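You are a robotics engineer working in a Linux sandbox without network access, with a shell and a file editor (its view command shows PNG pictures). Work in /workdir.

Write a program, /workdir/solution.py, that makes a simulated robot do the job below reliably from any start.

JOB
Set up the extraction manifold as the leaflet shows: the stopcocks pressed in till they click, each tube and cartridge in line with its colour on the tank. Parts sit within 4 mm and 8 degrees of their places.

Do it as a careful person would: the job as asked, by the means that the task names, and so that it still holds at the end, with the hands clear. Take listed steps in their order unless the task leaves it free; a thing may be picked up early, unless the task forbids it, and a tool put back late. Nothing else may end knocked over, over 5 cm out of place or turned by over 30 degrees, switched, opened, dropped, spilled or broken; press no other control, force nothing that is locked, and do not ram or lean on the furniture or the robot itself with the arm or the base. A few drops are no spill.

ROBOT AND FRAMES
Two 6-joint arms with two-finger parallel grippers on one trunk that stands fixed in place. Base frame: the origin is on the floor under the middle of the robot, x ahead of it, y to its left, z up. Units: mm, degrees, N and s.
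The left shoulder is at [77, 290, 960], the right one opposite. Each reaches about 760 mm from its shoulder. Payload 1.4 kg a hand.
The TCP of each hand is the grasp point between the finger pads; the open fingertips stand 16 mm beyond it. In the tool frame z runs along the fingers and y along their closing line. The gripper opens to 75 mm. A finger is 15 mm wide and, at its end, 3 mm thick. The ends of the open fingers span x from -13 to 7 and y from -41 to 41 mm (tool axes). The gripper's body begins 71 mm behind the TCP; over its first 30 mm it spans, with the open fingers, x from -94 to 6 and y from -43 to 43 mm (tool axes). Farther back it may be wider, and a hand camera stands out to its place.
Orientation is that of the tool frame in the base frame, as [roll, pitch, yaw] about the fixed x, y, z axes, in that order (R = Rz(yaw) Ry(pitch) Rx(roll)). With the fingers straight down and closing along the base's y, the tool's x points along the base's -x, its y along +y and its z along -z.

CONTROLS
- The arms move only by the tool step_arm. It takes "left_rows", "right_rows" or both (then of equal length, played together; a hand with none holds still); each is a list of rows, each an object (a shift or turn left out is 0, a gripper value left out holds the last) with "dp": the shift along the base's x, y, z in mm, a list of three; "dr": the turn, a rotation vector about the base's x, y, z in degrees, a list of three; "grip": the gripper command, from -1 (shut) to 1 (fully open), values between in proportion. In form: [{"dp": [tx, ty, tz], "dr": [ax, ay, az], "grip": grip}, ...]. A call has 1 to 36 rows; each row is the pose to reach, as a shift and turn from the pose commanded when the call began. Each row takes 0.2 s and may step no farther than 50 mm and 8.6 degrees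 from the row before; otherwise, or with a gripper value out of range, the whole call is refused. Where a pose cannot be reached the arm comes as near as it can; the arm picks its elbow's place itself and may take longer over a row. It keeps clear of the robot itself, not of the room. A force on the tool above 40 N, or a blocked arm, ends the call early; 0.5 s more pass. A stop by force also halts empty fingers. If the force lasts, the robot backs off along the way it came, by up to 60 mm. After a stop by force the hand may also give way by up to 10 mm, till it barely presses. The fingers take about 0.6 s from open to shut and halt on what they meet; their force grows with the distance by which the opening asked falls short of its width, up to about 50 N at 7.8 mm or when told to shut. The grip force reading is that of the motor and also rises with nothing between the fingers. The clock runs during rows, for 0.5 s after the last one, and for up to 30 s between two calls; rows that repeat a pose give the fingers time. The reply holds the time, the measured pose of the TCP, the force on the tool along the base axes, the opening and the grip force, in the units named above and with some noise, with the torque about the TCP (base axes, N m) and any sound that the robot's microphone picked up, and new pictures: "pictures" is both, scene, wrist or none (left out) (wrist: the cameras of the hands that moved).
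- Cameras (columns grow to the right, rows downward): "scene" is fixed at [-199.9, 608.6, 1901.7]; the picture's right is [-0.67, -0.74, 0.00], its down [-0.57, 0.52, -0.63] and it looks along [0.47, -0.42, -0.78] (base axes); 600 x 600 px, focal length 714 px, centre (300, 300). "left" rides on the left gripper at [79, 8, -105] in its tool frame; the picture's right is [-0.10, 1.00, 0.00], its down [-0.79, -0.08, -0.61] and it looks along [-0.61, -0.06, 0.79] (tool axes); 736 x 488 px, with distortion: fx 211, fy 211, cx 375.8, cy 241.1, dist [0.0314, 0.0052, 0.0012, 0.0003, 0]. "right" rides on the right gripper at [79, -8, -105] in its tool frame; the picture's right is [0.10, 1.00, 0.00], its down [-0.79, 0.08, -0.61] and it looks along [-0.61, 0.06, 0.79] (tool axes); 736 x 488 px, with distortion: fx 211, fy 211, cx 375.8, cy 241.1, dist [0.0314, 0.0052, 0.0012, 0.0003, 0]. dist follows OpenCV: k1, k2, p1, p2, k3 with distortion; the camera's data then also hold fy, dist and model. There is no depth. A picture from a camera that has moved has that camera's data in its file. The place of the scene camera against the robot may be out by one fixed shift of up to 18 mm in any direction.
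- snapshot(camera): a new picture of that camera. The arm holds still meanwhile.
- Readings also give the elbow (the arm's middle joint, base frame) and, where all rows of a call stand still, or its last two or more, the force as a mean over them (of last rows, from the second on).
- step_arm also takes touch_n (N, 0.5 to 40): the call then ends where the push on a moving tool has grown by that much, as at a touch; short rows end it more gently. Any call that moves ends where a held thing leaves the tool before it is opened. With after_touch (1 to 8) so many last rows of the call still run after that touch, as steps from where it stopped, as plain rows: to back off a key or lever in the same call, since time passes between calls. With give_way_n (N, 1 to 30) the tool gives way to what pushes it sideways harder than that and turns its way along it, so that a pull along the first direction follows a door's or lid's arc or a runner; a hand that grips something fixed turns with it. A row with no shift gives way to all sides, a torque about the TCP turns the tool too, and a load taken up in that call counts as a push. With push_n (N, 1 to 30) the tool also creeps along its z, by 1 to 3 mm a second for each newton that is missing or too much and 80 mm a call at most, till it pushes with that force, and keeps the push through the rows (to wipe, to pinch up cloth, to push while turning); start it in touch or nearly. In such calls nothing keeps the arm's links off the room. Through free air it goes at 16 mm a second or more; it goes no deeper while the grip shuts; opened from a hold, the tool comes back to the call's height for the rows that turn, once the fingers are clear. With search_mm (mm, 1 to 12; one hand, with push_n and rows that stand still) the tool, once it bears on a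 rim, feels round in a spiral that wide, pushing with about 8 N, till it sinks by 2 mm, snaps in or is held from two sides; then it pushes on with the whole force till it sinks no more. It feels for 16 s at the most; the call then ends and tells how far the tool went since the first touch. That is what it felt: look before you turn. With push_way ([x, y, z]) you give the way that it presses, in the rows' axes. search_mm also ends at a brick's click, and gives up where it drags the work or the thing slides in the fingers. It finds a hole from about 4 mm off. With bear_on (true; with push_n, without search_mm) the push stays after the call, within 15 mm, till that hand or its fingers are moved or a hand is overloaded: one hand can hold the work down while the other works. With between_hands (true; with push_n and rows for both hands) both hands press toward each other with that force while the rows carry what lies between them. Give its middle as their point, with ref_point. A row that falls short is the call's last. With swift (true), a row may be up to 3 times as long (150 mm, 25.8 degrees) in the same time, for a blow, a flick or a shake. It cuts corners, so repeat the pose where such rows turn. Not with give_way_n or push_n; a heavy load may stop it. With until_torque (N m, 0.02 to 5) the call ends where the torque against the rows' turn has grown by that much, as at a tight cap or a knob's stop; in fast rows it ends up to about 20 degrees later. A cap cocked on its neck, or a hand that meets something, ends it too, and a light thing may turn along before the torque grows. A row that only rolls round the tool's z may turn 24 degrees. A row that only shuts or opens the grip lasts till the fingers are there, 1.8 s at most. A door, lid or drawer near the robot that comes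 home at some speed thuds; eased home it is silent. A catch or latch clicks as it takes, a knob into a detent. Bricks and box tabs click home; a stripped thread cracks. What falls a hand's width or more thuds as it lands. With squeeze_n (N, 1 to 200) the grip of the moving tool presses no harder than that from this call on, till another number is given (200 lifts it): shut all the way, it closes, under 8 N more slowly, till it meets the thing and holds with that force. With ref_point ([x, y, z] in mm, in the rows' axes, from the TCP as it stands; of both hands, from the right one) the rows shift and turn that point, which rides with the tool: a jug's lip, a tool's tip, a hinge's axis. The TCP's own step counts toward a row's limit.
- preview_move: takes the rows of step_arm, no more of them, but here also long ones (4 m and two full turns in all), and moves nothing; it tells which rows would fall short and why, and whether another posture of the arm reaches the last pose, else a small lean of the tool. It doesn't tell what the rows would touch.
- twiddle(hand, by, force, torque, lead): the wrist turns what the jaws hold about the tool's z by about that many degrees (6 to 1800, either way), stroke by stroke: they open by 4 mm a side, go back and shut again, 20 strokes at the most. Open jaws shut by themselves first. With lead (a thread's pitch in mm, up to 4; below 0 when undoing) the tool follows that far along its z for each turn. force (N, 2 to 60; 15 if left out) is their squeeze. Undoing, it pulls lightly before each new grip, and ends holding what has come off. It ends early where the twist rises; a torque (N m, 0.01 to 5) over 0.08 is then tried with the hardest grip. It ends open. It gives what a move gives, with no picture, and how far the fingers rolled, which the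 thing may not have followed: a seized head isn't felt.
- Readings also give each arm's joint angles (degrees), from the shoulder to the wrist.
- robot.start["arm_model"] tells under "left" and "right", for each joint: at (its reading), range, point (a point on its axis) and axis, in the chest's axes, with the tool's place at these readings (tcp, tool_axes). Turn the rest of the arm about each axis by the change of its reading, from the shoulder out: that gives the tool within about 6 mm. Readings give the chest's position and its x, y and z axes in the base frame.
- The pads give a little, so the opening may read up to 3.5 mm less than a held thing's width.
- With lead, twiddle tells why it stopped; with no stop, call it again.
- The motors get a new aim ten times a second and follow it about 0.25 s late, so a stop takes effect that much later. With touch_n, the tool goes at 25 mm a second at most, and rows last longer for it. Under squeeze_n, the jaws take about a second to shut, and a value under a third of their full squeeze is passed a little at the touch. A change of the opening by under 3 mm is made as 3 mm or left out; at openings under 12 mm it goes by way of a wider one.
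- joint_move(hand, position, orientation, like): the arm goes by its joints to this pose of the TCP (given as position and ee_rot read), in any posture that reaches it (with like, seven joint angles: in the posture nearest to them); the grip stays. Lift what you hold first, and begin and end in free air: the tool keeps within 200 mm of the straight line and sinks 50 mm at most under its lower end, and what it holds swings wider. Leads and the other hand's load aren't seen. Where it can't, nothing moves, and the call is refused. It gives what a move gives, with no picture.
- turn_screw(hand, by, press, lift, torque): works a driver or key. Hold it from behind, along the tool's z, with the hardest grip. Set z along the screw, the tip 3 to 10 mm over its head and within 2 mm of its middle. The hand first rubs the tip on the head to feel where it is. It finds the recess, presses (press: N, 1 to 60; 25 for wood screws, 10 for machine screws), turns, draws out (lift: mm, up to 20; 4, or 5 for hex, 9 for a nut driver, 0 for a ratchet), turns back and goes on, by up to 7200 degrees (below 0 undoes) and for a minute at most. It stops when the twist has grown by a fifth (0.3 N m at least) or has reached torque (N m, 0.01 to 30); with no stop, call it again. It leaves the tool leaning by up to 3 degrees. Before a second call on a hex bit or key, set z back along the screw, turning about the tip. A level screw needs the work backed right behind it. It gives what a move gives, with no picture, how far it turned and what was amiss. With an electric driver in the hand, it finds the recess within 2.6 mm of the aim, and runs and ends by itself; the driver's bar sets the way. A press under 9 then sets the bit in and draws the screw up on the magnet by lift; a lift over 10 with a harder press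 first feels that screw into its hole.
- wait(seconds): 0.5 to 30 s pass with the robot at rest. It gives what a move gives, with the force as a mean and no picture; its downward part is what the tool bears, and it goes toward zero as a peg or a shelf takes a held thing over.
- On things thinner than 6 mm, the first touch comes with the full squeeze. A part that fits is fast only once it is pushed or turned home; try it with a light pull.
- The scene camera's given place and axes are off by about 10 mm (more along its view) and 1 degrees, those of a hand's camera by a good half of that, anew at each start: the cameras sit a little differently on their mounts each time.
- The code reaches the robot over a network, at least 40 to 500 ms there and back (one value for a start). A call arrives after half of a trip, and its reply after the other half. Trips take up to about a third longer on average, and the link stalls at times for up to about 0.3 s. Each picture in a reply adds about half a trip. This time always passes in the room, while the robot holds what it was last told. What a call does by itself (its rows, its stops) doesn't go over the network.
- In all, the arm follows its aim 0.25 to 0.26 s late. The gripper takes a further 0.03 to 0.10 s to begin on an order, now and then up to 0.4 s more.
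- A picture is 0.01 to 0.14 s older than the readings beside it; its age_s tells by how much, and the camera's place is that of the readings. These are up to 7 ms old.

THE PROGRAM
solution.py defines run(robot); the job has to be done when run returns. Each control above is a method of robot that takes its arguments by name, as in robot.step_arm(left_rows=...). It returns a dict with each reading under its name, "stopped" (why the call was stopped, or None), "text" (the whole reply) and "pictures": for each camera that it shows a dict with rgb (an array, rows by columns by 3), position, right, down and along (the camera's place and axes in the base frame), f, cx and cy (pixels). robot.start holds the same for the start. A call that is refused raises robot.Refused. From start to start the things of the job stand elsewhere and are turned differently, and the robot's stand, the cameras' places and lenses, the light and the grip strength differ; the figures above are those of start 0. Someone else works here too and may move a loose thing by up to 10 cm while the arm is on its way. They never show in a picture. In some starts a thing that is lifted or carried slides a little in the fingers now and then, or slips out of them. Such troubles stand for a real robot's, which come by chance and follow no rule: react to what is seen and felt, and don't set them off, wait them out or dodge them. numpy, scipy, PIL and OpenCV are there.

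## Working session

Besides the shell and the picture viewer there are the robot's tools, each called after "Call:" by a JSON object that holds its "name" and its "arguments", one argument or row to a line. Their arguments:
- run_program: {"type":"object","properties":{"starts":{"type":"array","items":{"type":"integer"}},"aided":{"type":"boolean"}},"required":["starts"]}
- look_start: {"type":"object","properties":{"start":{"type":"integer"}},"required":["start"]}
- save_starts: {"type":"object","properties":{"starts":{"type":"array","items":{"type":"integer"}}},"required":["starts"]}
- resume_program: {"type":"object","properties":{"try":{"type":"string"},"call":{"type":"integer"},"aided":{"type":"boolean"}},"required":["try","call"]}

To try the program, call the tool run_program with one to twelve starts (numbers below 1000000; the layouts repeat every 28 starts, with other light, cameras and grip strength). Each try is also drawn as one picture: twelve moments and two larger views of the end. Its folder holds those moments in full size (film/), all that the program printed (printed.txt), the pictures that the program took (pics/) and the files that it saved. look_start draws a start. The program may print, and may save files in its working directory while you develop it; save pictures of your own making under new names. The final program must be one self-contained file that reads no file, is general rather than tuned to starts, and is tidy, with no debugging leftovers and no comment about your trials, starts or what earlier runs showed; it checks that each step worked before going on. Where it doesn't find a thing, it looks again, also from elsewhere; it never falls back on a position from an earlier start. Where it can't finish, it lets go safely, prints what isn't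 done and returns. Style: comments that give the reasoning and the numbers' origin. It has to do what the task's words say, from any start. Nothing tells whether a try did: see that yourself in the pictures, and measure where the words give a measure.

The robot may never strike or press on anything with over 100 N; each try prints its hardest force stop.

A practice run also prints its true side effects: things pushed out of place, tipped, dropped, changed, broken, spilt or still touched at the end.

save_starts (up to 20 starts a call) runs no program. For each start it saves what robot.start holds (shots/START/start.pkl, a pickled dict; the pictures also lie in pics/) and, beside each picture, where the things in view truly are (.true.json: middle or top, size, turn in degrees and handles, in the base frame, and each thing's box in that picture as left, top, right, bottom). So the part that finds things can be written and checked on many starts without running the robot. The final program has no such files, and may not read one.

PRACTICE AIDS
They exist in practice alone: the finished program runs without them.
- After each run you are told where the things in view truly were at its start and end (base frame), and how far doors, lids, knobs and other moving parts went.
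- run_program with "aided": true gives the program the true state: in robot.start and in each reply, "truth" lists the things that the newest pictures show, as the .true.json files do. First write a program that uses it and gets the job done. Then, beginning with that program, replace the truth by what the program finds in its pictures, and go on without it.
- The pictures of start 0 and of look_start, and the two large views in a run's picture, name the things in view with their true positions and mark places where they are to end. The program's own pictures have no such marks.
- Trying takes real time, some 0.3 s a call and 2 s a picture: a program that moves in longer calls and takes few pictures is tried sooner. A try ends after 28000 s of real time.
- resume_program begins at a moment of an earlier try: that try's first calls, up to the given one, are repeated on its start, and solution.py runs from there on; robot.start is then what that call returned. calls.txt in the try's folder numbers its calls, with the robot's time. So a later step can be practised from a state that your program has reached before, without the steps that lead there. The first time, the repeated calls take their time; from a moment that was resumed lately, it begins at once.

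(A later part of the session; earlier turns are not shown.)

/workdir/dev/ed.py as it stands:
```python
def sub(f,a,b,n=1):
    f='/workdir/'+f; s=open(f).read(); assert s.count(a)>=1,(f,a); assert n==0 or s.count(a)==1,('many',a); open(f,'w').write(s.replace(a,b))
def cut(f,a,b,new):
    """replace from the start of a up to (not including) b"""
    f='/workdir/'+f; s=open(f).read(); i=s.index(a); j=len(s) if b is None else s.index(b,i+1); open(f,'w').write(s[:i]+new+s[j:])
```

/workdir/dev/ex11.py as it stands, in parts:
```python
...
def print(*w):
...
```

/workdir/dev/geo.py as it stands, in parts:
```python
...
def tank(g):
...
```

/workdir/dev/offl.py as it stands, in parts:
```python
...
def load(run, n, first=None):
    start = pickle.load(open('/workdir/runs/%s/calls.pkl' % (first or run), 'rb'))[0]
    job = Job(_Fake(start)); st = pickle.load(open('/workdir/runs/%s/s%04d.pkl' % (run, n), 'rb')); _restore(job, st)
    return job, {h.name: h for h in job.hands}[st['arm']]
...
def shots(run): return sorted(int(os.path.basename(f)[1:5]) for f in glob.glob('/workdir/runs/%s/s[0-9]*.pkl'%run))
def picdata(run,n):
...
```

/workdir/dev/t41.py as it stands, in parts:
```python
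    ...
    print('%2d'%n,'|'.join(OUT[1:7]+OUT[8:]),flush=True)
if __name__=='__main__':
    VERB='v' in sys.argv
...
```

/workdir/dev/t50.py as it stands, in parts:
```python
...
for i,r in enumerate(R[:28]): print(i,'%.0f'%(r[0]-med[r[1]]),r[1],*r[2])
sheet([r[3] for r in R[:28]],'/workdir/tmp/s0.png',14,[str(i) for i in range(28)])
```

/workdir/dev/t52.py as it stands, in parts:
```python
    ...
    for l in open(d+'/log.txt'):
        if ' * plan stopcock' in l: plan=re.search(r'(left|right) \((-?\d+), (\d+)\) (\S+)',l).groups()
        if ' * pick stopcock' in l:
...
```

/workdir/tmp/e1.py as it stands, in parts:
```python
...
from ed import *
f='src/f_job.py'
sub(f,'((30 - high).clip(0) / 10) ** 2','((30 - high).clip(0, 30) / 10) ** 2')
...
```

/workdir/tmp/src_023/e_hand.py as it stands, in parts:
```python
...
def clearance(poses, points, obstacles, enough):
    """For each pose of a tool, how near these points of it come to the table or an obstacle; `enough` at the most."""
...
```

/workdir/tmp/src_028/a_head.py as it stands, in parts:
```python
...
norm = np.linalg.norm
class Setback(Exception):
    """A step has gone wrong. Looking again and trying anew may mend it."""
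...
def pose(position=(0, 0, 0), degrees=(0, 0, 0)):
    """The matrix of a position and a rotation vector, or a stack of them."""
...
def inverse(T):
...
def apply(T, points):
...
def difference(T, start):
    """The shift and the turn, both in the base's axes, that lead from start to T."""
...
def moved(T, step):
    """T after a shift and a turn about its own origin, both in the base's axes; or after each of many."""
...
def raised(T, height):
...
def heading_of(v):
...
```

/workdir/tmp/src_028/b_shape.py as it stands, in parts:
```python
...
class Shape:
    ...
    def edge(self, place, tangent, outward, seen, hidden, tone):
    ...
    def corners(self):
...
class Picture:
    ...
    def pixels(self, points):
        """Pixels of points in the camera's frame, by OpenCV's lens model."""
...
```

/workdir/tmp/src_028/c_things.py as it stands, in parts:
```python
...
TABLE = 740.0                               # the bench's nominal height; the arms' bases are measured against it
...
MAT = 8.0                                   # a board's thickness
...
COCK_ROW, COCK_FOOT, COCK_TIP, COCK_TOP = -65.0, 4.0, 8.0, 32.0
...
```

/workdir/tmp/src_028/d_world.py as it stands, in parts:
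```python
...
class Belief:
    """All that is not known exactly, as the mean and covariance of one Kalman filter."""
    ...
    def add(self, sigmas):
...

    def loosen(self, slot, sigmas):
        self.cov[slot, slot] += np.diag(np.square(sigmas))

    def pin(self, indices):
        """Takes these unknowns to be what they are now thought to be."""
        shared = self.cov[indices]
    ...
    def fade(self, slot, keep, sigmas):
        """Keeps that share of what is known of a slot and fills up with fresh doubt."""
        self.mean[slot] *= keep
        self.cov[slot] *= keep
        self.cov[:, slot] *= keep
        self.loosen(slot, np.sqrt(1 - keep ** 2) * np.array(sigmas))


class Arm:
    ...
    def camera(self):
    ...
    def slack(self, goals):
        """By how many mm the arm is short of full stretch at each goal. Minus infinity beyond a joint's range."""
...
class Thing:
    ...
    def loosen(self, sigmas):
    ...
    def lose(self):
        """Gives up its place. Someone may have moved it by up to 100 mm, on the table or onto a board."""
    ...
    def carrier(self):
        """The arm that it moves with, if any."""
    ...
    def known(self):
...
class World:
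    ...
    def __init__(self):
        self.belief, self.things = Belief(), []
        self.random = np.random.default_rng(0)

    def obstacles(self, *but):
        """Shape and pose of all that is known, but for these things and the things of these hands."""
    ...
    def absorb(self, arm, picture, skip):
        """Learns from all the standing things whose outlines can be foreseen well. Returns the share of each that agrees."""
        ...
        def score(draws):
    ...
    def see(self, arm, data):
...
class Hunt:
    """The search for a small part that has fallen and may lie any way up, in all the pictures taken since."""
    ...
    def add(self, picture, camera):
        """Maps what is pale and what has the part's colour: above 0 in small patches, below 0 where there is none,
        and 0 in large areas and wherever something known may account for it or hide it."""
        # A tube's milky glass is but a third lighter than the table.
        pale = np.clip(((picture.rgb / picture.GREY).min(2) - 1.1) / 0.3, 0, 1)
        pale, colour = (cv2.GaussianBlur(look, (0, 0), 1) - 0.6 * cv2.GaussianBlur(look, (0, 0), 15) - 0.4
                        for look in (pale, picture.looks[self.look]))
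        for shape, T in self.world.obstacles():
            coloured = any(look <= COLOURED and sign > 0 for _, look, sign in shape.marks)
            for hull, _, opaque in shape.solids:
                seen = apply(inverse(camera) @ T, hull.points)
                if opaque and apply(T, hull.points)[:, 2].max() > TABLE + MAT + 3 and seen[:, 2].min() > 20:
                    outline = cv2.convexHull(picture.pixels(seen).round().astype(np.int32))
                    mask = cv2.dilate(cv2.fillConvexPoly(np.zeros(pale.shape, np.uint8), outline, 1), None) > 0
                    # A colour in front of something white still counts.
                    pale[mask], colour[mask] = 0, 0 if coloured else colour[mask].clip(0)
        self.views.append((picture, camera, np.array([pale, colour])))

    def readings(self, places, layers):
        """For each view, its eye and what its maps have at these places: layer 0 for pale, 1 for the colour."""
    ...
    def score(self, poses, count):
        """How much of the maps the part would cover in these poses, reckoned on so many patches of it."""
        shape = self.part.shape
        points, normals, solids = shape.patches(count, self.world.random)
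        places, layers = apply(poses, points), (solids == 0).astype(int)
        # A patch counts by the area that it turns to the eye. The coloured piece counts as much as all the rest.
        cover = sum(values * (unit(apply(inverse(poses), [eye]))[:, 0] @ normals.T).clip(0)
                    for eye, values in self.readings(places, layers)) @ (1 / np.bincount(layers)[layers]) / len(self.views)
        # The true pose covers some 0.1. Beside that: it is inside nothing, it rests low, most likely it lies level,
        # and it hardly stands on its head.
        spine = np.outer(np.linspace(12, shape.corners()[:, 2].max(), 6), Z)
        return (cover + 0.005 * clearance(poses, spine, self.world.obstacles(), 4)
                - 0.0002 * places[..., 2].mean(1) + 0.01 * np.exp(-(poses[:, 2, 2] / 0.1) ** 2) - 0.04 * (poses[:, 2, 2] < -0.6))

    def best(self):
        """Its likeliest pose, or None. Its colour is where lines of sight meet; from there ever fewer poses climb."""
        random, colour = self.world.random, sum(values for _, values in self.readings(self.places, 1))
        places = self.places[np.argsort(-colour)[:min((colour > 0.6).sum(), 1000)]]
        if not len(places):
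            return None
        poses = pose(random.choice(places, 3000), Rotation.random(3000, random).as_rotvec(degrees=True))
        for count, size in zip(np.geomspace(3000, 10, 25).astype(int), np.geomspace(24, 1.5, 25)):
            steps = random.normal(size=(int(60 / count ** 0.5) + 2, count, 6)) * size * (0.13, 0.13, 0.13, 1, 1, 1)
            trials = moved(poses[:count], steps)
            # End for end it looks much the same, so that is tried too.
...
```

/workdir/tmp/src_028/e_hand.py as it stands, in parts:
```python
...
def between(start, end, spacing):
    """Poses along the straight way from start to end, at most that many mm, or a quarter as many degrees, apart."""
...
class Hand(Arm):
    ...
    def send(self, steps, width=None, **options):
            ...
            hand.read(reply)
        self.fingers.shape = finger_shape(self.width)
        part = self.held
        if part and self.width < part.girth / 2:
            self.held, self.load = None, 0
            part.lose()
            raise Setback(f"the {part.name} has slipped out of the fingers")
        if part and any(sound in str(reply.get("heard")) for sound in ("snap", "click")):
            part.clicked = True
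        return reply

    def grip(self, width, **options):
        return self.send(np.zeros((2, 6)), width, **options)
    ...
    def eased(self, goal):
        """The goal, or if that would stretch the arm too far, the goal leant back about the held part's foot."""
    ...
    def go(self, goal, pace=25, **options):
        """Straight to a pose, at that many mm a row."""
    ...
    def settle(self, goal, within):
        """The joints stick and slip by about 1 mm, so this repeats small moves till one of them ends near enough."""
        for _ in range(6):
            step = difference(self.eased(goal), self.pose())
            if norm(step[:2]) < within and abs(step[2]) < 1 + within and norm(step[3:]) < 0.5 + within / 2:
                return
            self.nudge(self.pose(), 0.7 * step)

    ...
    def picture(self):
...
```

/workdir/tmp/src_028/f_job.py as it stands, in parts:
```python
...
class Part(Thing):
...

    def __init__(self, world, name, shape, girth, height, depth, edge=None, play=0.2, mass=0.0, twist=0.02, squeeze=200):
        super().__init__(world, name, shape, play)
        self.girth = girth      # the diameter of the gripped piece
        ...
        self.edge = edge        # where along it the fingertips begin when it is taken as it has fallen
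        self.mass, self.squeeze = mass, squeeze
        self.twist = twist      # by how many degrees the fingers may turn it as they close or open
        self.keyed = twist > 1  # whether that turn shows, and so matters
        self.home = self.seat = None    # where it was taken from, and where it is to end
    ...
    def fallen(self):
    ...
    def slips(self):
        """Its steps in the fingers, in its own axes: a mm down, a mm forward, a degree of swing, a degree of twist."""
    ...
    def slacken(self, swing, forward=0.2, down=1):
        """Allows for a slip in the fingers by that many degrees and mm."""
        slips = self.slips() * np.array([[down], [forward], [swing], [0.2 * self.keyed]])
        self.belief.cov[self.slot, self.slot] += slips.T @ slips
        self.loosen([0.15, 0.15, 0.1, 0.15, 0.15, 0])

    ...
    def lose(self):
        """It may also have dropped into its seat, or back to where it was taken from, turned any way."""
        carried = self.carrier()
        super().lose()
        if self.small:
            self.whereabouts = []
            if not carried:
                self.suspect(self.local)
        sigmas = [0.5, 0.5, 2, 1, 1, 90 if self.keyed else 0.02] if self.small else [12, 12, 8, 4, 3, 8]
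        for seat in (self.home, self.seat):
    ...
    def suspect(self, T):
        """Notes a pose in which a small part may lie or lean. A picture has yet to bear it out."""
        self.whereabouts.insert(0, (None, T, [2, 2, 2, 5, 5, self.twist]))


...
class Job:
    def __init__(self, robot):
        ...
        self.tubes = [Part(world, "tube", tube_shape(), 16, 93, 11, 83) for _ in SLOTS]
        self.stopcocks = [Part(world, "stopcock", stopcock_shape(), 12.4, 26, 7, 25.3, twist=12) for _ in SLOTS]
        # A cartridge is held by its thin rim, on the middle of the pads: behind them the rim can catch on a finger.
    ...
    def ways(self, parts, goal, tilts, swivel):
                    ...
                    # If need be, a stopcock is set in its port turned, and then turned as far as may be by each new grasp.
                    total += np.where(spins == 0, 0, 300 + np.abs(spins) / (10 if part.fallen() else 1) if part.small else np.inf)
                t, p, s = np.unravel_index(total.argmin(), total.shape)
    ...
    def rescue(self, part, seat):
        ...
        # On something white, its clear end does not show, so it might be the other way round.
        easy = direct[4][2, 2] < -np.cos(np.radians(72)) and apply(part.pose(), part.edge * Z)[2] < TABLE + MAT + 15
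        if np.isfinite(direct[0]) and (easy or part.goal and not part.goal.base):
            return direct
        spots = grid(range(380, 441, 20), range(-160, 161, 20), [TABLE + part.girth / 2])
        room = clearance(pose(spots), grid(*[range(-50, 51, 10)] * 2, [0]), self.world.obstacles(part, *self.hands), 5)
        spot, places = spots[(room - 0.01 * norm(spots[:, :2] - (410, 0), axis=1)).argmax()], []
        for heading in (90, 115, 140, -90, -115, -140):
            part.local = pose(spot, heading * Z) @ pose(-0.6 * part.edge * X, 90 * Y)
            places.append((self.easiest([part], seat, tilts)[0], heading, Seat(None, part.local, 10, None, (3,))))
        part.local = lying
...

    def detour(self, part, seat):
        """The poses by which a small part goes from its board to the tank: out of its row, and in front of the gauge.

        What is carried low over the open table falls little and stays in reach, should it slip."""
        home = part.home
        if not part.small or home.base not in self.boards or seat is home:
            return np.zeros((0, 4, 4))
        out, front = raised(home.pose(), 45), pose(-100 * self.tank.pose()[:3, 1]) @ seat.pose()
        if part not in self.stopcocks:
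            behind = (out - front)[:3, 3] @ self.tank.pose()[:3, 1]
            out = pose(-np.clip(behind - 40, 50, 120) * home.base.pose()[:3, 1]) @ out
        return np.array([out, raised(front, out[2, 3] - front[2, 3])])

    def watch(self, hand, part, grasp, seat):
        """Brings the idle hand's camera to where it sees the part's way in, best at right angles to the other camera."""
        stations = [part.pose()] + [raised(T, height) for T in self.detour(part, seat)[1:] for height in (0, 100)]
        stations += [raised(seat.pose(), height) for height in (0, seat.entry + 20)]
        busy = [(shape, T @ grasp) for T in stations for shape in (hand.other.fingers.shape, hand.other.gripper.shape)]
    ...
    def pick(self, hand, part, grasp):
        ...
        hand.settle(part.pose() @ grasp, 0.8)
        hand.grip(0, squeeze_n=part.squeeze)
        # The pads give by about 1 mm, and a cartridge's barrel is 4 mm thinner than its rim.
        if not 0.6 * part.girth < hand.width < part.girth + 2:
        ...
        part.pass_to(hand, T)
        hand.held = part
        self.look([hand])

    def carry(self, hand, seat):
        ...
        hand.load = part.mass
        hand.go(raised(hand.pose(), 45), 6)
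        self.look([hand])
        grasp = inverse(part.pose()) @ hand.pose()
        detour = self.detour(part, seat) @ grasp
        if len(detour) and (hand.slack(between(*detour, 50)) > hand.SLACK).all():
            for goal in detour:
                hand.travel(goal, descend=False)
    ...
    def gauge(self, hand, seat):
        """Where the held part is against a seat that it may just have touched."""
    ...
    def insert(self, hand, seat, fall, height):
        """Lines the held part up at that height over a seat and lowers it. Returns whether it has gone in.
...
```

```bash
cd /workdir/dev; export OMP_NUM_THREADS=1 OPENBLAS_NUM_THREADS=1; cat > hunt.py <<'E'
"""hunt.py run:n ... : rebuild the Hunt ending at picture n (3 views), draw result -> tmp/s0.png"""
from offl import *
def build(run,n,views=3):
    sh=shots(run); ns=[]; arm0=pickle.load(open('/workdir/runs/%s/s%04d.pkl'%(run,n),'rb'))['arm']
    ns=sh[sh.index(n)-views+1:sh.index(n)+1]
    out=[]
    for m in ns:
        job,arm=load(run,m); d=picdata(run,m); arm.greys=list(arm.greys[:-1]) or arm.greys; pic=job.world.see(arm,d); job.world.absorb(arm,pic,[])
        out.append((pic,arm.camera()[0]))
    lost=[t for t in job.world.things if t.small and not t.found][0]
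    h=Hunt(job.world,lost,lost.pose()[:2,3] if not lost.parent else lost.pose()[:2,3])
    for pic,cam in out: h.add(pic,cam)
    return job,h,lost,out
def crop(pic,cam,part,T,half=26,k=4,draw=True):
    c=pic.pixels(apply(inverse(cam),apply(T,part.shape.corners()).mean(0))); x,y=c.round().astype(int)
    im=np.pad((pic.rgb*.9).clip(0,255).astype(np.uint8),((200,200),(200,200),(0,0)))
    x=int(np.clip(x,-100,800));y=int(np.clip(y,-100,550))
    im=cv2.resize(im[y+200-half:y+200+half,x+200-half:x+200+half],None,fx=k,fy=k,interpolation=cv2.INTER_CUBIC)
    if draw:
        for i,(hull,_,_) in enumerate(part.shape.solids):
            p=(pic.pixels(apply(inverse(cam)@T,hull.points))-(x-half,y-half)+.5)*k-.5
            cv2.polylines(im,[cv2.convexHull(p.round().astype(np.int32))],True,(0,255,255) if i==0 else (255,0,255),1)
    return im[::-1,::-1]
if __name__=='__main__':
    rows=[]; reps=1
    for a in sys.argv[1:]:
        run,n=a.split(':')[:2]; v=int(a.split(':')[2]) if a.count(':')>1 else 3
        job,h,part,out=build(run,int(n),v); t=time.time(); T=h.best()
        if T is None: print(a,'None'); continue
        print(a,part.name,T[:3,3].round(1),T[:3,2].round(2),T[:3,1].round(2),'score %.3f'%h.score(T[None],3000)[0],'%.0fs'%(time.time()-t),flush=True)
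        half,k=(24,3) if part.name=='stopcock' else (48,1.5)
        rows.append(np.hstack([crop(p,c,part,T,half,k) for p,c in out[-3:]]))
    if len(rows)%2: rows.append(rows[-1]*0)
    cv2.imwrite('/workdir/tmp/s0.png',np.vstack([np.hstack([rows[i],np.zeros((144,8,3),np.uint8),rows[i+1]]) for i in range(0,len(rows),2)])[...,::-1])
E
SC="025_start10:214 025_start12:264 025_start13:253 025_start14:267 025_start15:383 025_start15:434 025_start15:461 025_start9:270 028_start205:701 028_start205:845 028_start205:868 028_start208:622"; echo $SC > sc_cases; python hunt.py $SC
```

```text
025_start10:214 stopcock [430.6 -65.5 745.5] [-0.97 -0.23  0.01] [-0.23  0.95  0.19] score 0.055 2s
025_start12:264 stopcock [361.9  22.9 746.6] [ 0.99 -0.11 -0.01] [-0.1  -0.94  0.33] score 0.103 2s
025_start13:253 stopcock [372.7 -25.9 745. ] [-0.86 -0.51  0.02] [-0.49  0.83  0.27] score 0.077 2s
025_start14:267 stopcock [ 336.3 -208.   747.4] [ 0.95  0.32 -0.  ] [ 0.29 -0.87  0.39] score 0.064 2s
025_start15:383 stopcock [497.6 103.4 741.5] [-0.95 -0.13  0.28] [-0.04  0.95  0.3 ] score 0.003 2s
025_start15:434 stopcock [482.6  88.8 747.4] [-0.94 -0.33  0.02] [-0.3   0.89  0.35] score -0.003 2s
025_start15:461 stopcock [426.   63.9 745.2] [0.32 0.95 0.  ] [ 0.94 -0.31  0.16] score 0.111 2s
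025_start9:270 stopcock [407.   64.  744.2] [ 0.43  0.9  -0.  ] [-0.88  0.42  0.23] score 0.019 2s
028_start205:701 stopcock [ 376.3 -375.4  769.4] [-0.31  0.95 -0.  ] [0.66 0.22 0.72] score 0.001 2s
028_start205:845 stopcock [496.6 -50.6 883.2] [0.99 0.1  0.  ] [ 0.1  -0.92  0.38] score -0.066 3s
028_start205:868 stopcock [ 511.  -317.2  886.7] [ 0.05 -0.68  0.73] [0.98 0.18 0.1 ] score -0.083 3s
028_start208:622 stopcock [ 380.5 -204.3  754.1] [0.85 0.53 0.02] [ 0.38 -0.59 -0.71] score -0.082 3s
```

View /workdir/tmp/s0.png

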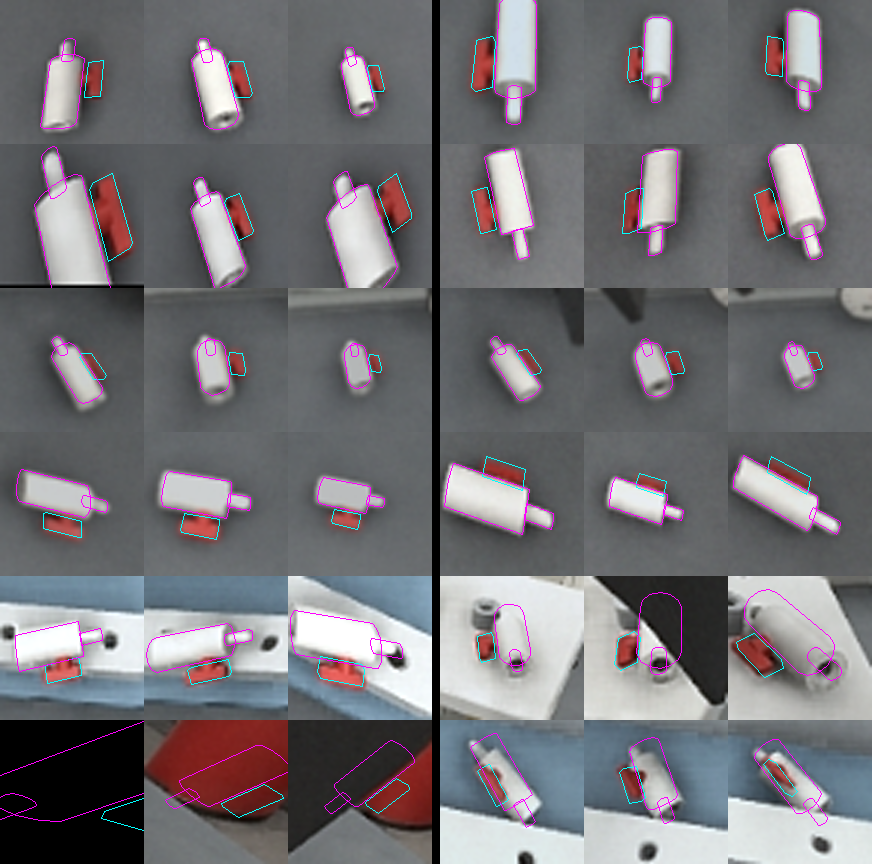

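```bash
cd /workdir/dev; export OMP_NUM_THREADS=1 OPENBLAS_NUM_THREADS=1; PYTHONPATH=. python - <<'E'
from ed import *
# 1: click credit
sub('src/e_hand.py','''        part = self.held
        if part and self.width < part.girth / 2:
            self.held, self.load = None, 0
            part.lose()
            raise Setback(f"the {part.name} has slipped out of the fingers")
        if part and any(sound in str(reply.get("heard")) for sound in ("snap", "click")):
            part.clicked = True
        return reply
''','''        part = self.held
        if part and self.width < part.girth / 2:
            self.held, self.load = None, 0
            part.lose()
            raise Setback(f"the {part.name} has slipped out of the fingers")
        # A sound is told with the next reply, which may be to a call of the other hand.
        if self.world.last_gripped and any(sound in str(reply.get("heard")) for sound in ("snap", "click")):
            self.world.last_gripped.clicked = True
        return reply
''')
sub('src/d_world.py','''        self.belief, self.things = Belief(), []
''','''        self.belief, self.things = Belief(), []
        self.last_gripped = None
''')
sub('src/f_job.py','''        hand.held = part
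        self.look([hand])
''','''        hand.held = self.world.last_gripped = part
        self.look([hand])
''')
# 3: gentle first touch
sub('src/f_job.py','''        hand.grip(0, squeeze_n=part.squeeze)
''','''        # Under 8 N the fingers close slowly, so they meet the part without a jolt to what it stands in.
        hand.grip(0, squeeze_n=6)
        hand.grip(0, squeeze_n=part.squeeze)
''')
# matrix doubts
sub('src/d_world.py','''    def loosen(self, slot, sigmas):
        self.cov[slot, slot] += np.diag(np.square(sigmas))
''','''    def loosen(self, slot, sigmas):
        """Adds doubt to a slot: so much to each unknown or, given rows, so much along each of them."""
        steps = np.diag(sigmas) if np.ndim(sigmas) == 1 else sigmas
        self.cov[slot, slot] += steps.T @ steps
''')
sub('src/f_job.py','''        slips = self.slips() * np.array([[down], [forward], [swing], [0.2 * self.keyed]])
        self.belief.cov[self.slot, self.slot] += slips.T @ slips
''','''        self.loosen(self.slips() * np.array([[down], [forward], [swing], [0.2 * self.keyed]]))
''')
# hunt
sub('src/d_world.py','''        pale, colour = (cv2.GaussianBlur(look, (0, 0), 1) - 0.6 * cv2.GaussianBlur(look, (0, 0), 15) - 0.4
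                        for look in (pale, picture.looks[self.look]))
''','''        looks = [cv2.GaussianBlur(look, (0, 0), 1) for look in (pale, picture.looks[self.look])]
        # One piece of the part may hide the other, so neither look speaks against the other.
        pale, colour = (look - 0.6 * cv2.GaussianBlur(look, (0, 0), 15) - 0.4 * (1 - other * (1 - look))
                        for look, other in (looks, looks[::-1]))
''')
sub('src/d_world.py','''        # The true pose covers some 0.1. Beside that: it is inside nothing, it rests low, most likely it lies level,
        # and it hardly stands on its head.
        spine = np.outer(np.linspace(12, shape.corners()[:, 2].max(), 6), Z)
        return (cover + 0.005 * clearance(poses, spine, self.world.obstacles(), 4)
                - 0.0002 * places[..., 2].mean(1) + 0.01 * np.exp(-(poses[:, 2, 2] / 0.1) ** 2) - 0.04 * (poses[:, 2, 2] < -0.6))
''','''        # The true pose covers some 0.1. Beside that: each half of it rests on something, most likely it lies low and
        # level, and it hardly stands on its head.
        return (cover - 0.004 * (np.abs(self.gaps(poses)) - 0.7).clip(0).sum(0) - 0.0002 * (places[..., 2].mean(1) - TABLE)
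                + 0.01 * np.exp(-(poses[:, 2, 2] / 0.1) ** 2) - 0.04 * (poses[:, 2, 2] < -0.6))

    def gaps(self, poses):
        """For each half of the part in these poses, how far it is clear of everything, or below 0, inside something."""
        radius, length = self.part.shape.flanks[0, 3], self.part.shape.corners()[:, 2].max()
        spine = np.outer(np.linspace(14, length - radius, 8), Z)
        return np.array([clearance(poses, half, self.world.obstacles(), radius + 10) - radius for half in np.split(spine, 2)])
''')
E
python hunt.py $(cat sc_cases)
```

```text
025_start10:214 stopcock [429.6 -65.  746.4] [-0.96 -0.27  0.02] [-0.26  0.94  0.22] score 0.190 3s
025_start12:264 stopcock [362.2  22.8 745.8] [ 0.99 -0.1  -0.02] [-0.09 -0.92  0.39] score 0.232 3s
025_start13:253 stopcock [373.  -26.1 745.6] [-0.86 -0.51  0.02] [-0.47  0.81  0.34] score 0.206 3s
025_start14:267 stopcock [ 336.2 -207.8  747.2] [ 0.96  0.29 -0.02] [ 0.27 -0.89  0.36] score 0.196 3s
025_start15:383 stopcock [496.8 104.5 745.4] [-0.98 -0.2   0.  ] [-0.19  0.94  0.29] score 0.140 3s
025_start15:434 stopcock [484.8  88.9 745.2] [-0.95 -0.31  0.03] [-0.28  0.9   0.32] score 0.128 3s
025_start15:461 stopcock [425.1  63.7 746.1] [ 0.35  0.94 -0.  ] [ 0.9  -0.33  0.3 ] score 0.241 3s
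025_start9:270 stopcock [406.   64.9 745.5] [ 0.44  0.9  -0.  ] [-0.85  0.41  0.34] score 0.161 3s
028_start205:701 stopcock [ 378.1 -374.6  766.7] [-0.31  0.95  0.02] [0.82 0.26 0.5 ] score 0.128 3s
028_start205:845 stopcock [498.3 -51.2 880.3] [1.   0.09 0.02] [ 0.08 -0.97  0.24] score 0.064 3s
028_start205:868 stopcock [ 499.4 -348.2  903. ] [0.49 0.87 0.  ] [ 0.66 -0.38  0.65] score -0.026 3s
028_start208:622 stopcock [ 380.7 -205.   754. ] [ 0.83  0.55 -0.01] [ 0.37 -0.56 -0.74] score 0.062 3s
```

View /workdir/tmp/s0.png

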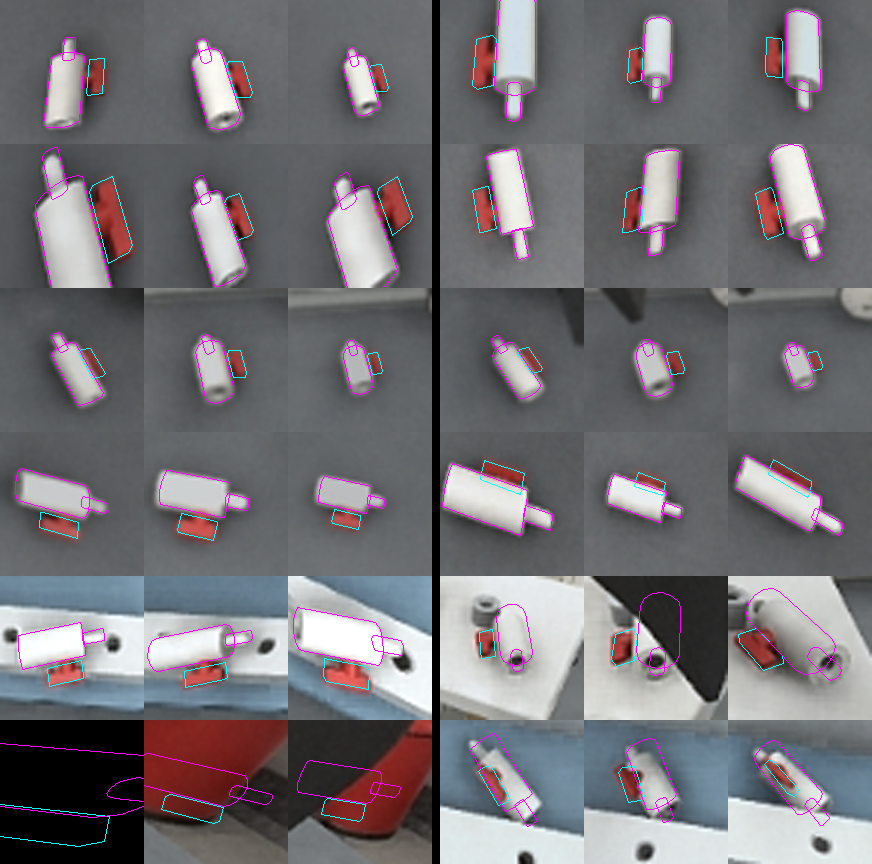

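```bash
cd /workdir/dev; export OMP_NUM_THREADS=1 OPENBLAS_NUM_THREADS=1; cat > t53.py <<'E'
from hunt import *
import copy
job,h,part,out=build('028_start208',622)
T=h.best(); print(T[:3,3],T[:3,2],h.score(T[None],3000),h.gaps(T[None]).T)
F=T@pose(16*Z)@pose(degrees=180*Y)@pose(-16*Z); rng=np.random.default_rng(0)
for size in np.geomspace(20,1,30):
    tr=moved(F@pose(16*Z),rng.normal(size=(200,6))*size*(.13,.13,.13,.4,.4,.4))@pose(-16*Z)@pose(degrees=np.outer(rng.normal(size=200)*size,Z)); tr[0]=F
    F=tr[h.score(tr,1000).argmax()]
print(F[:3,3],F[:3,2],F[:3,1],h.score(F[None],3000),h.gaps(F[None]).T)
rows=[np.hstack([crop(p,c,part,F,24,5,d) for p,c in out]) for d in (False,True)]
ms=[]
for p,c,m in h.views:
    q=copy.copy(p); q.rgb=np.dstack([128+250*m[1],128+250*m[0],128+0*m[0]]); ms.append(crop(q,c,part,F,24,5,True))
cv2.imwrite('/workdir/tmp/s0.png',np.vstack(rows+[np.hstack(ms)])[...,::-1])
E
python t53.py
```

```text
[ 380.75 -204.95  753.96] [ 0.83  0.55 -0.01] [0.06] [[-0.15 -0.21]]
[ 407.92 -183.43  753.95] [-0.75 -0.66  0.01] [ 0.38 -0.45 -0.81] [0.06] [[0.18 0.26]]
```

View /workdir/tmp/s0.png

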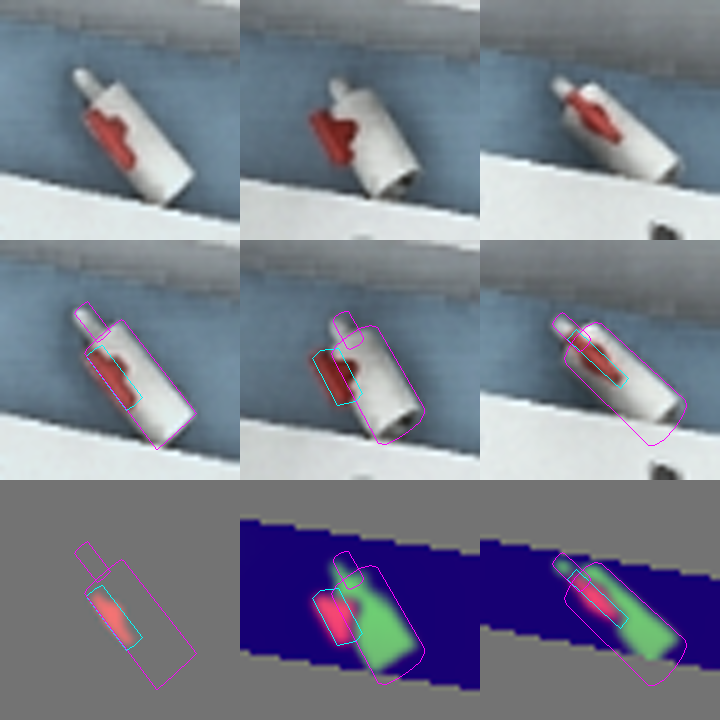

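```bash
cd /workdir/dev; export OMP_NUM_THREADS=1 OPENBLAS_NUM_THREADS=1; cat > t54.py <<'E'
from hunt import *
job,h,part,out=build('028_start208',622)
pic,cam=out[0]; c=pic.pixels(apply(inverse(cam),(395,-195,754))); print(c)
for t in job.world.things:
  if t.known():
    for i,(hull,_,opaque) in enumerate(t.shape.solids):
        seen=apply(inverse(cam)@t.pose(),hull.points)
        if opaque and seen[:,2].min()>20:
            o=cv2.convexHull(pic.pixels(seen).round().astype(np.int32))
            if cv2.pointPolygonTest(o,tuple(c),False)>0: print(t.name,i,t.carrier() and t.carrier().name,seen[:,2].min(),np.abs(o).max())
E
python t54.py
```

```text
[325.19 135.04]
gripper 0 right 28.708892154808836 851
cartridge board 0 None 205.73024605256438 380
```

```bash
cd /workdir/dev; export OMP_NUM_THREADS=1 OPENBLAS_NUM_THREADS=1; PYTHONPATH=. python - <<'E'
from ed import *
sub('dev/hunt.py','out.append((pic,arm.camera()[0]))','out.append((pic,arm.camera()[0])); ws.append(job.world)')
sub('dev/hunt.py','    out=[]\n','    out=[]; ws=[]\n')
sub('dev/hunt.py','    for pic,cam in out: h.add(pic,cam)','    for (pic,cam),h.world in zip(out,ws): h.add(pic,cam)')
E
python hunt.py $(cat sc_cases)
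```

```text
025_start10:214 stopcock [429.6 -65.  746.4] [-0.96 -0.27  0.02] [-0.26  0.94  0.22] score 0.190 3s
025_start12:264 stopcock [362.2  22.8 745.8] [ 0.99 -0.1  -0.02] [-0.09 -0.92  0.39] score 0.232 3s
025_start13:253 stopcock [372.2 -26.  746.5] [-0.84 -0.54 -0.01] [-0.51  0.79  0.34] score 0.207 3s
025_start14:267 stopcock [ 336.  -207.8  747.7] [ 0.96  0.27 -0.03] [ 0.27 -0.9   0.35] score 0.226 3s
025_start15:383 stopcock [496.8 104.5 745.4] [-0.98 -0.2   0.  ] [-0.19  0.94  0.29] score 0.140 3s
025_start15:434 stopcock [483.2  89.6 745.2] [-0.93 -0.37  0.02] [-0.35  0.89  0.31] score 0.132 3s
025_start15:461 stopcock [425.1  63.4 746.6] [ 0.34  0.94 -0.04] [ 0.92 -0.32  0.24] score 0.239 3s
025_start9:270 stopcock [406.   64.9 745.5] [ 0.44  0.9  -0.  ] [-0.85  0.41  0.34] score 0.161 3s
028_start205:701 stopcock [ 378.1 -374.6  766.7] [-0.31  0.95  0.02] [0.82 0.26 0.5 ] score 0.128 3s
028_start205:845 stopcock [498.3 -51.2 880.3] [1.   0.09 0.02] [ 0.08 -0.97  0.24] score 0.064 3s
028_start205:868 stopcock [ 503.3 -345.8  903.4] [ 0.3   0.95 -0.  ] [ 0.76 -0.24  0.61] score -0.030 3s
028_start208:622 stopcock [ 380.9 -205.   754.1] [ 0.82  0.57 -0.01] [ 0.37 -0.55 -0.75] score 0.058 3s
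```

View /workdir/tmp/s0.png

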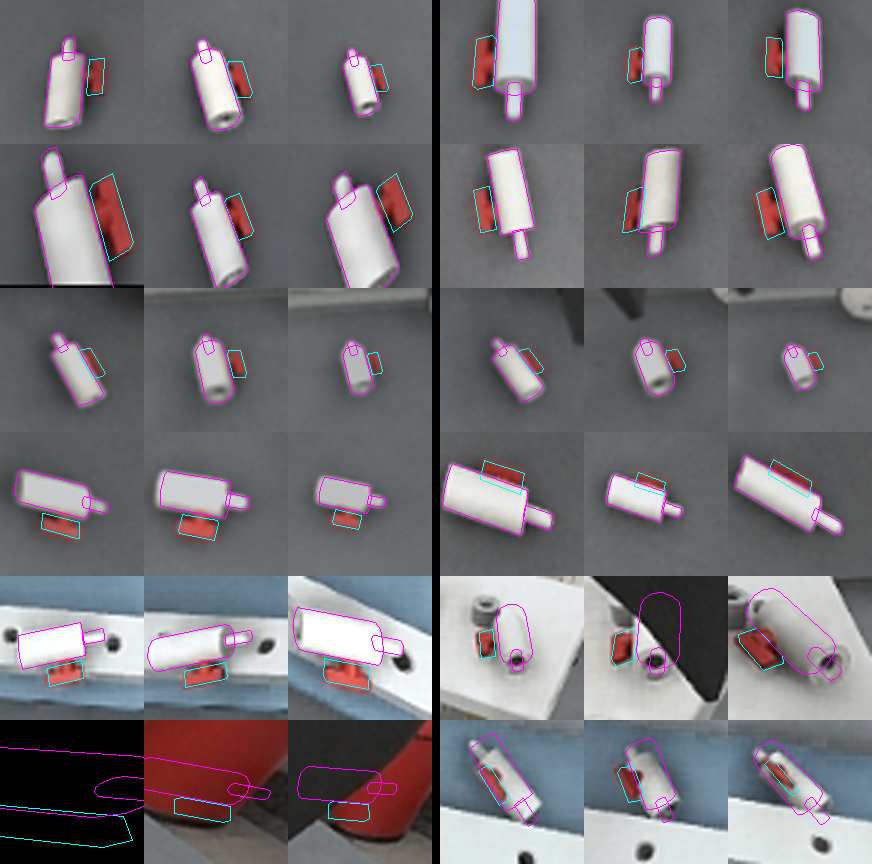

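```bash
cd /workdir/dev; export OMP_NUM_THREADS=1 OPENBLAS_NUM_THREADS=1; python t53.py
```

```text
[ 380.86 -205.    754.13] [ 0.82  0.57 -0.01] [0.06] [[ 0.   -0.07]]
[ 407.31 -182.33  753.94] [-0.73 -0.68  0.  ] [ 0.35 -0.39 -0.85] [0.07] [[0.05 0.08]]
```

View /workdir/tmp/s0.png

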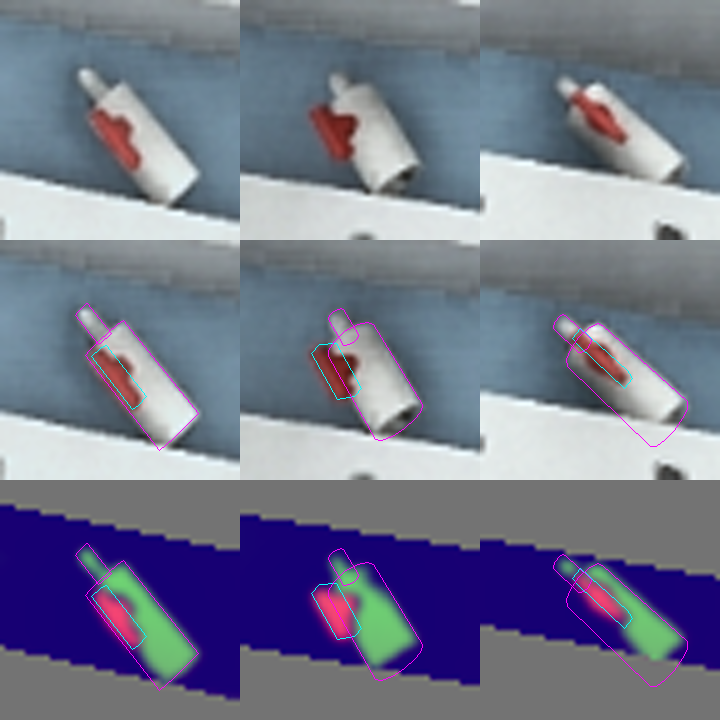

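```bash
cd /workdir/dev; export OMP_NUM_THREADS=1 OPENBLAS_NUM_THREADS=1; PYTHONPATH=. python - <<'E'
from ed import *
cut('src/d_world.py','    def best(self):\n',None,'''    def climb(self, poses, size):
        """Ever fewer of these poses of the part's mark climb by ever smaller random steps. Returns the top and its score."""
        for count, size in zip(np.geomspace(len(poses), 10, 20).astype(int), np.geomspace(size, 1.5, 20)):
            steps = self.world.random.normal(size=(int(60 / count ** 0.5) + 2, count, 6)) * size * (0.13, 0.13, 0.13, 1, 1, 1)
            steps[0] = 0
            trials = moved(poses[:count], steps)
            scores = self.score(trials.reshape(-1, 4, 4) @ pose(-self.mark), int(4000 / count ** 0.5)).reshape(-1, count)
            poses = trials[scores.argmax(0), np.arange(count)][np.argsort(-scores.max(0))]
        return poses[0], self.score(poses[:1] @ pose(-self.mark), 20000)[0]

    def best(self):
        """Its likeliest pose, or None. The climb begins where lines of sight to its colour meet."""
        random, colour = self.world.random, sum(values for _, values in self.readings(self.places, 1))
        places = self.places[np.argsort(-colour)[:min((colour > 0.6).sum(), 1000)]]
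        if not len(places):
            return None
        T, _ = self.climb(pose(random.choice(places, 3000), Rotation.random(3000, random).as_rotvec(degrees=True)), 24)
        # End for end it looks much the same, so both ways round get a climb of their own.
        T, score = max((self.climb(T @ pose(degrees=np.outer([turn] * 60, Y)), 12) for turn in (0, 180)), key=lambda top: top[1])
        return T @ pose(-self.mark) if score > 0 else None
''')
sub('src/d_world.py','The true pose covers some 0.1.','The true pose covers some 0.2.')
sub('src/f_job.py','''        carried = self.carrier()
        super().lose()
        if self.small:
            self.whereabouts = []
            if not carried:
                self.suspect(self.local)
''','''        super().lose()
        if self.small:
            self.whereabouts = []
''')
sub('src/f_job.py','''        self.whereabouts.insert(0, (None, T, [2, 2, 2, 5, 5, self.twist]))
''','''        # What lies level rests along its length, which leaves little doubt about its height and its slope.
        sigmas = [2, 2, 0.7, 1.5, 1.5, 5] if abs(T[2, 2]) < 0.06 else [2, 2, 2, 5, 5, 5]
        steps = np.diag(sigmas) @ block_diag(T[:3, :3], T[:3, :3])
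        self.whereabouts.insert(0, (None, T, np.vstack([steps, np.r_[0, 0, 0, self.twist * Z]])))
''')
sub('src/d_world.py','''        self.mean[slot] *= keep
        self.cov[slot] *= keep
        self.cov[:, slot] *= keep
''','''        self.mean[slot] *= keep
        self.cov[slot] *= keep
        self.cov[:, slot] *= keep
''')
sub('src/f_job.py','''np.abs(spins) / (10 if part.fallen() else 1)''','''np.abs(spins) / (5 if part.fallen() else 1)''')
sub('src/f_job.py','''        easy = direct[4][2, 2] < -np.cos(np.radians(72)) and apply(part.pose(), part.edge * Z)[2] < TABLE + MAT + 15
''','''        easy = direct[4][2, 2] < -np.cos(np.radians(72)) and apply(part.pose(), part.edge * Z)[2] < TABLE + MAT + 15
        # A handle that arrives turned away from the front is hidden from the watching hand.
        easy &= not part.keyed or abs(direct[5]) <= 90
''')
sub('src/f_job.py','''        for heading in (90, 115, 140, -90, -115, -140):
            part.local = pose(spot, heading * Z) @ pose(-0.6 * part.edge * X, 90 * Y)
''','''        # Taken and laid from above, it keeps its underside.
        level = pose(-0.6 * part.edge * X, 90 * Y) @ pose(degrees=-heading_of(-part.pose()[2]) * Z)
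        for heading in (90, 115, 140, -90, -115, -140):
            part.local = pose(spot, heading * Z) @ level
''')
cut('src/f_job.py','    def detour(self, part, seat):','    def watch(self','''    def detour(self, part, seat):
        """The poses by which a small part goes from its board to the tank: out of its row, and in front of the gauge.

        What is carried low over the open table falls little and stays in reach, should it slip."""
        home = part.home
        if not part.small or home.base not in self.boards or seat is home:
            return np.zeros((0, 4, 4))
        lifted, front = raised(home.pose(), part.lift), pose(-100 * self.tank.pose()[:3, 1]) @ seat.pose()
        if part in self.stopcocks:
            # They stand 20 mm from their board's front edge. The way passes that edge and the board's corner by 25 mm.
            way = [home.base.pose() @ pose((x, COCK_ROW - 45, home.local[2, 3] + part.lift)) for x in (home.local[0, 3], -150)]
        else:
            behind = (lifted - front)[:3, 3] @ self.tank.pose()[:3, 1]
            way = [pose(-np.clip(behind - 40, 50, 120) * home.base.pose()[:3, 1]) @ lifted]
        return np.array(way + [raised(front, lifted[2, 3] - front[2, 3])])

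''')
sub('src/f_job.py','''        hand.go(raised(hand.pose(), 45), 6)
''','''        hand.go(raised(hand.pose(), part.lift), 6)
''')
sub('src/f_job.py','''        if len(detour) and (hand.slack(between(*detour, 50)) > hand.SLACK).all():
''','''        if all((hand.slack(between(start, end, 50)) > hand.SLACK).all() for start, end in zip(detour, detour[1:])):
''')
sub('src/f_job.py','''mass=0.0, twist=0.02, squeeze=200):
''','''mass=0.0, twist=0.02, squeeze=200,
                 lift=45):
''')
sub('src/f_job.py','''        self.mass, self.squeeze = mass, squeeze
''','''        self.mass, self.squeeze = mass, squeeze
        self.lift = lift        # how far up it is clear of its holder
''')
sub('src/f_job.py','''25.3, twist=12) for''','''25.3, twist=12, lift=27) for''')
sub('src/e_hand.py','''        for _ in range(6):
            step = difference(self.eased(goal), self.pose())
            if norm(step[:2]) < within and abs(step[2]) < 1 + within and norm(step[3:]) < 0.5 + within / 2:
                return
''','''        force = self.force
        for _ in range(6):
            step = difference(self.eased(goal), self.pose())
            # The joints' friction changes the force's reading by some 5 N. A change of 12 N is a push on something.
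            if (norm(step[:2]) < within and abs(step[2]) < 1 + within and norm(step[3:]) < 0.5 + within / 2
                    or norm(self.force - force) > 12):
                return
''')
E
python hunt.py $(cat sc_cases) | cut -c1-120; cp /workdir/tmp/s0.png /workdir/tmp/s1.png; python hunt.py 025_start10:99 025_start11:99 025_start12:113 025_start13:90 025_start14:97 025_start15:92 025_start8:98 025_start9:91 025_start9:116 025_start9:164 025_start10:358 025_start11:272 025_start12:525 025_start13:437 025_start15:603 025_start8:435 025_start8:502 025_start9:400
```

```text
025_start10:214 stopcock [396.5 -76.  746. ] [ 0.93  0.36 -0.01] [-0.36  0.93  0.1 ] score 0.189 5s
025_start12:264 stopcock [362.5  22.8 745.4] [ 0.99 -0.1   0.01] [-0.1  -0.93  0.35] score 0.228 5s
025_start13:253 stopcock [372.6 -26.1 745.5] [-0.85 -0.53  0.01] [-0.49  0.8   0.36] score 0.206 5s
025_start14:267 stopcock [ 336.3 -207.8  747.2] [ 0.96  0.28 -0.01] [ 0.27 -0.9   0.36] score 0.223 5s
025_start15:383 stopcock [463.7  97.3 745.8] [ 0.97  0.24 -0.02] [-0.22  0.93  0.29] score 0.136 5s
025_start15:434 stopcock [483.3  89.4 746.1] [-0.93 -0.38  0.01] [-0.35  0.87  0.34] score 0.125 5s
025_start15:461 stopcock [425.7  64.  746.3] [ 0.32  0.95 -0.01] [ 0.91 -0.3   0.3 ] score 0.243 5s
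025_start9:270 stopcock [406.6  64.5 745.8] [ 0.42  0.91 -0.  ] [-0.86  0.4   0.32] score 0.170 5s
028_start205:701 stopcock [ 376.  -374.8  767.7] [-0.26  0.97 -0.02] [0.71 0.21 0.67] score 0.120 5s
028_start205:845 stopcock [495.1 -28.5 880.2] [1.   0.08 0.02] [-0.08  0.99  0.14] score 0.060 5s
028_start205:868 None
028_start208:622 stopcock [ 407.4 -183.9  754.1] [-0.77 -0.64 -0.02] [ 0.39 -0.44 -0.81] score 0.066 5s
025_start10:99 tube [502.8  16.5 761.6] [-0.07  1.    0.  ] [-1.   -0.07 -0.01] score 0.032 4s
025_start11:99 tube [457.5  86.3 750. ] [ 0.13 -0.99 -0.02] [-0.82 -0.1  -0.56] score 0.185 4s
025_start12:113 tube [464.3 183.  747.8] [-0.91 -0.42 -0.  ] [-0.38  0.83 -0.41] score 0.173 4s
025_start13:90 tube [419.  263.4 769.7] [ 1.   -0.05 -0.01] [-0.05 -0.99 -0.11] score -0.001 4s
025_start14:97 tube [450.6  12.4 748.4] [-0.5  -0.86 -0.01] [-0.82  0.48 -0.32] score 0.187 4s
025_start15:92 tube [494.2 254.2 759.1] [-0.45 -0.88 -0.11] [-0.58  0.39 -0.72] score 0.183 4s
025_start8:98 tube [426.6 149.3 747.6] [-0.55 -0.83  0.  ] [-0.54  0.35 -0.77] score 0.183 4s
025_start9:91 tube [536.2  32.4 744.6] [ 0.27  0.96 -0.  ] [ 0.31 -0.09 -0.95] score 0.045 4s
025_start9:116 None
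025_start9:164 tube [463.8  88.7 747.5] [-0.68 -0.73  0.  ] [-0.71  0.66 -0.27] score 0.183 4s
025_start10:358 cartridge [ 435.2 -229.3  747.7] [0.61 0.08 0.79] [-0.31  0.94  0.14] score 0.094 5s
025_start11:272 cartridge [ 415.  -225.4  743.9] [0.47 0.17 0.87] [-0.29  0.96 -0.02] score 0.074 4s
025_start12:525 cartridge [511.4 -54.2 747.4] [-0.14  0.99 -0.  ] [0.96 0.14 0.23] score 0.181 4s
025_start13:437 cartridge [483.  -30.4 747.5] [-0.57  0.82  0.  ] [-0.42 -0.29 -0.86] score 0.166 4s
025_start15:603 cartridge [ 400.6 -199.   756. ] [ 0.18  0.98 -0.01] [ 0.89 -0.16  0.43] score 0.148 4s
025_start8:435 cartridge [ 438.6 -150.   791. ] [ 0.95 -0.3   0.04] [0.13 0.51 0.85] score 0.046 4s
025_start8:502 cartridge [441.9 -72.3 747.2] [-0.3  -0.95  0.12] [-0.89  0.24 -0.39] score 0.064 4s
025_start9:400 cartridge [ 382.2 -175.6  749.2] [0.62 0.03 0.78] [ 0.1  -0.99 -0.04] score 0.101 4s
```

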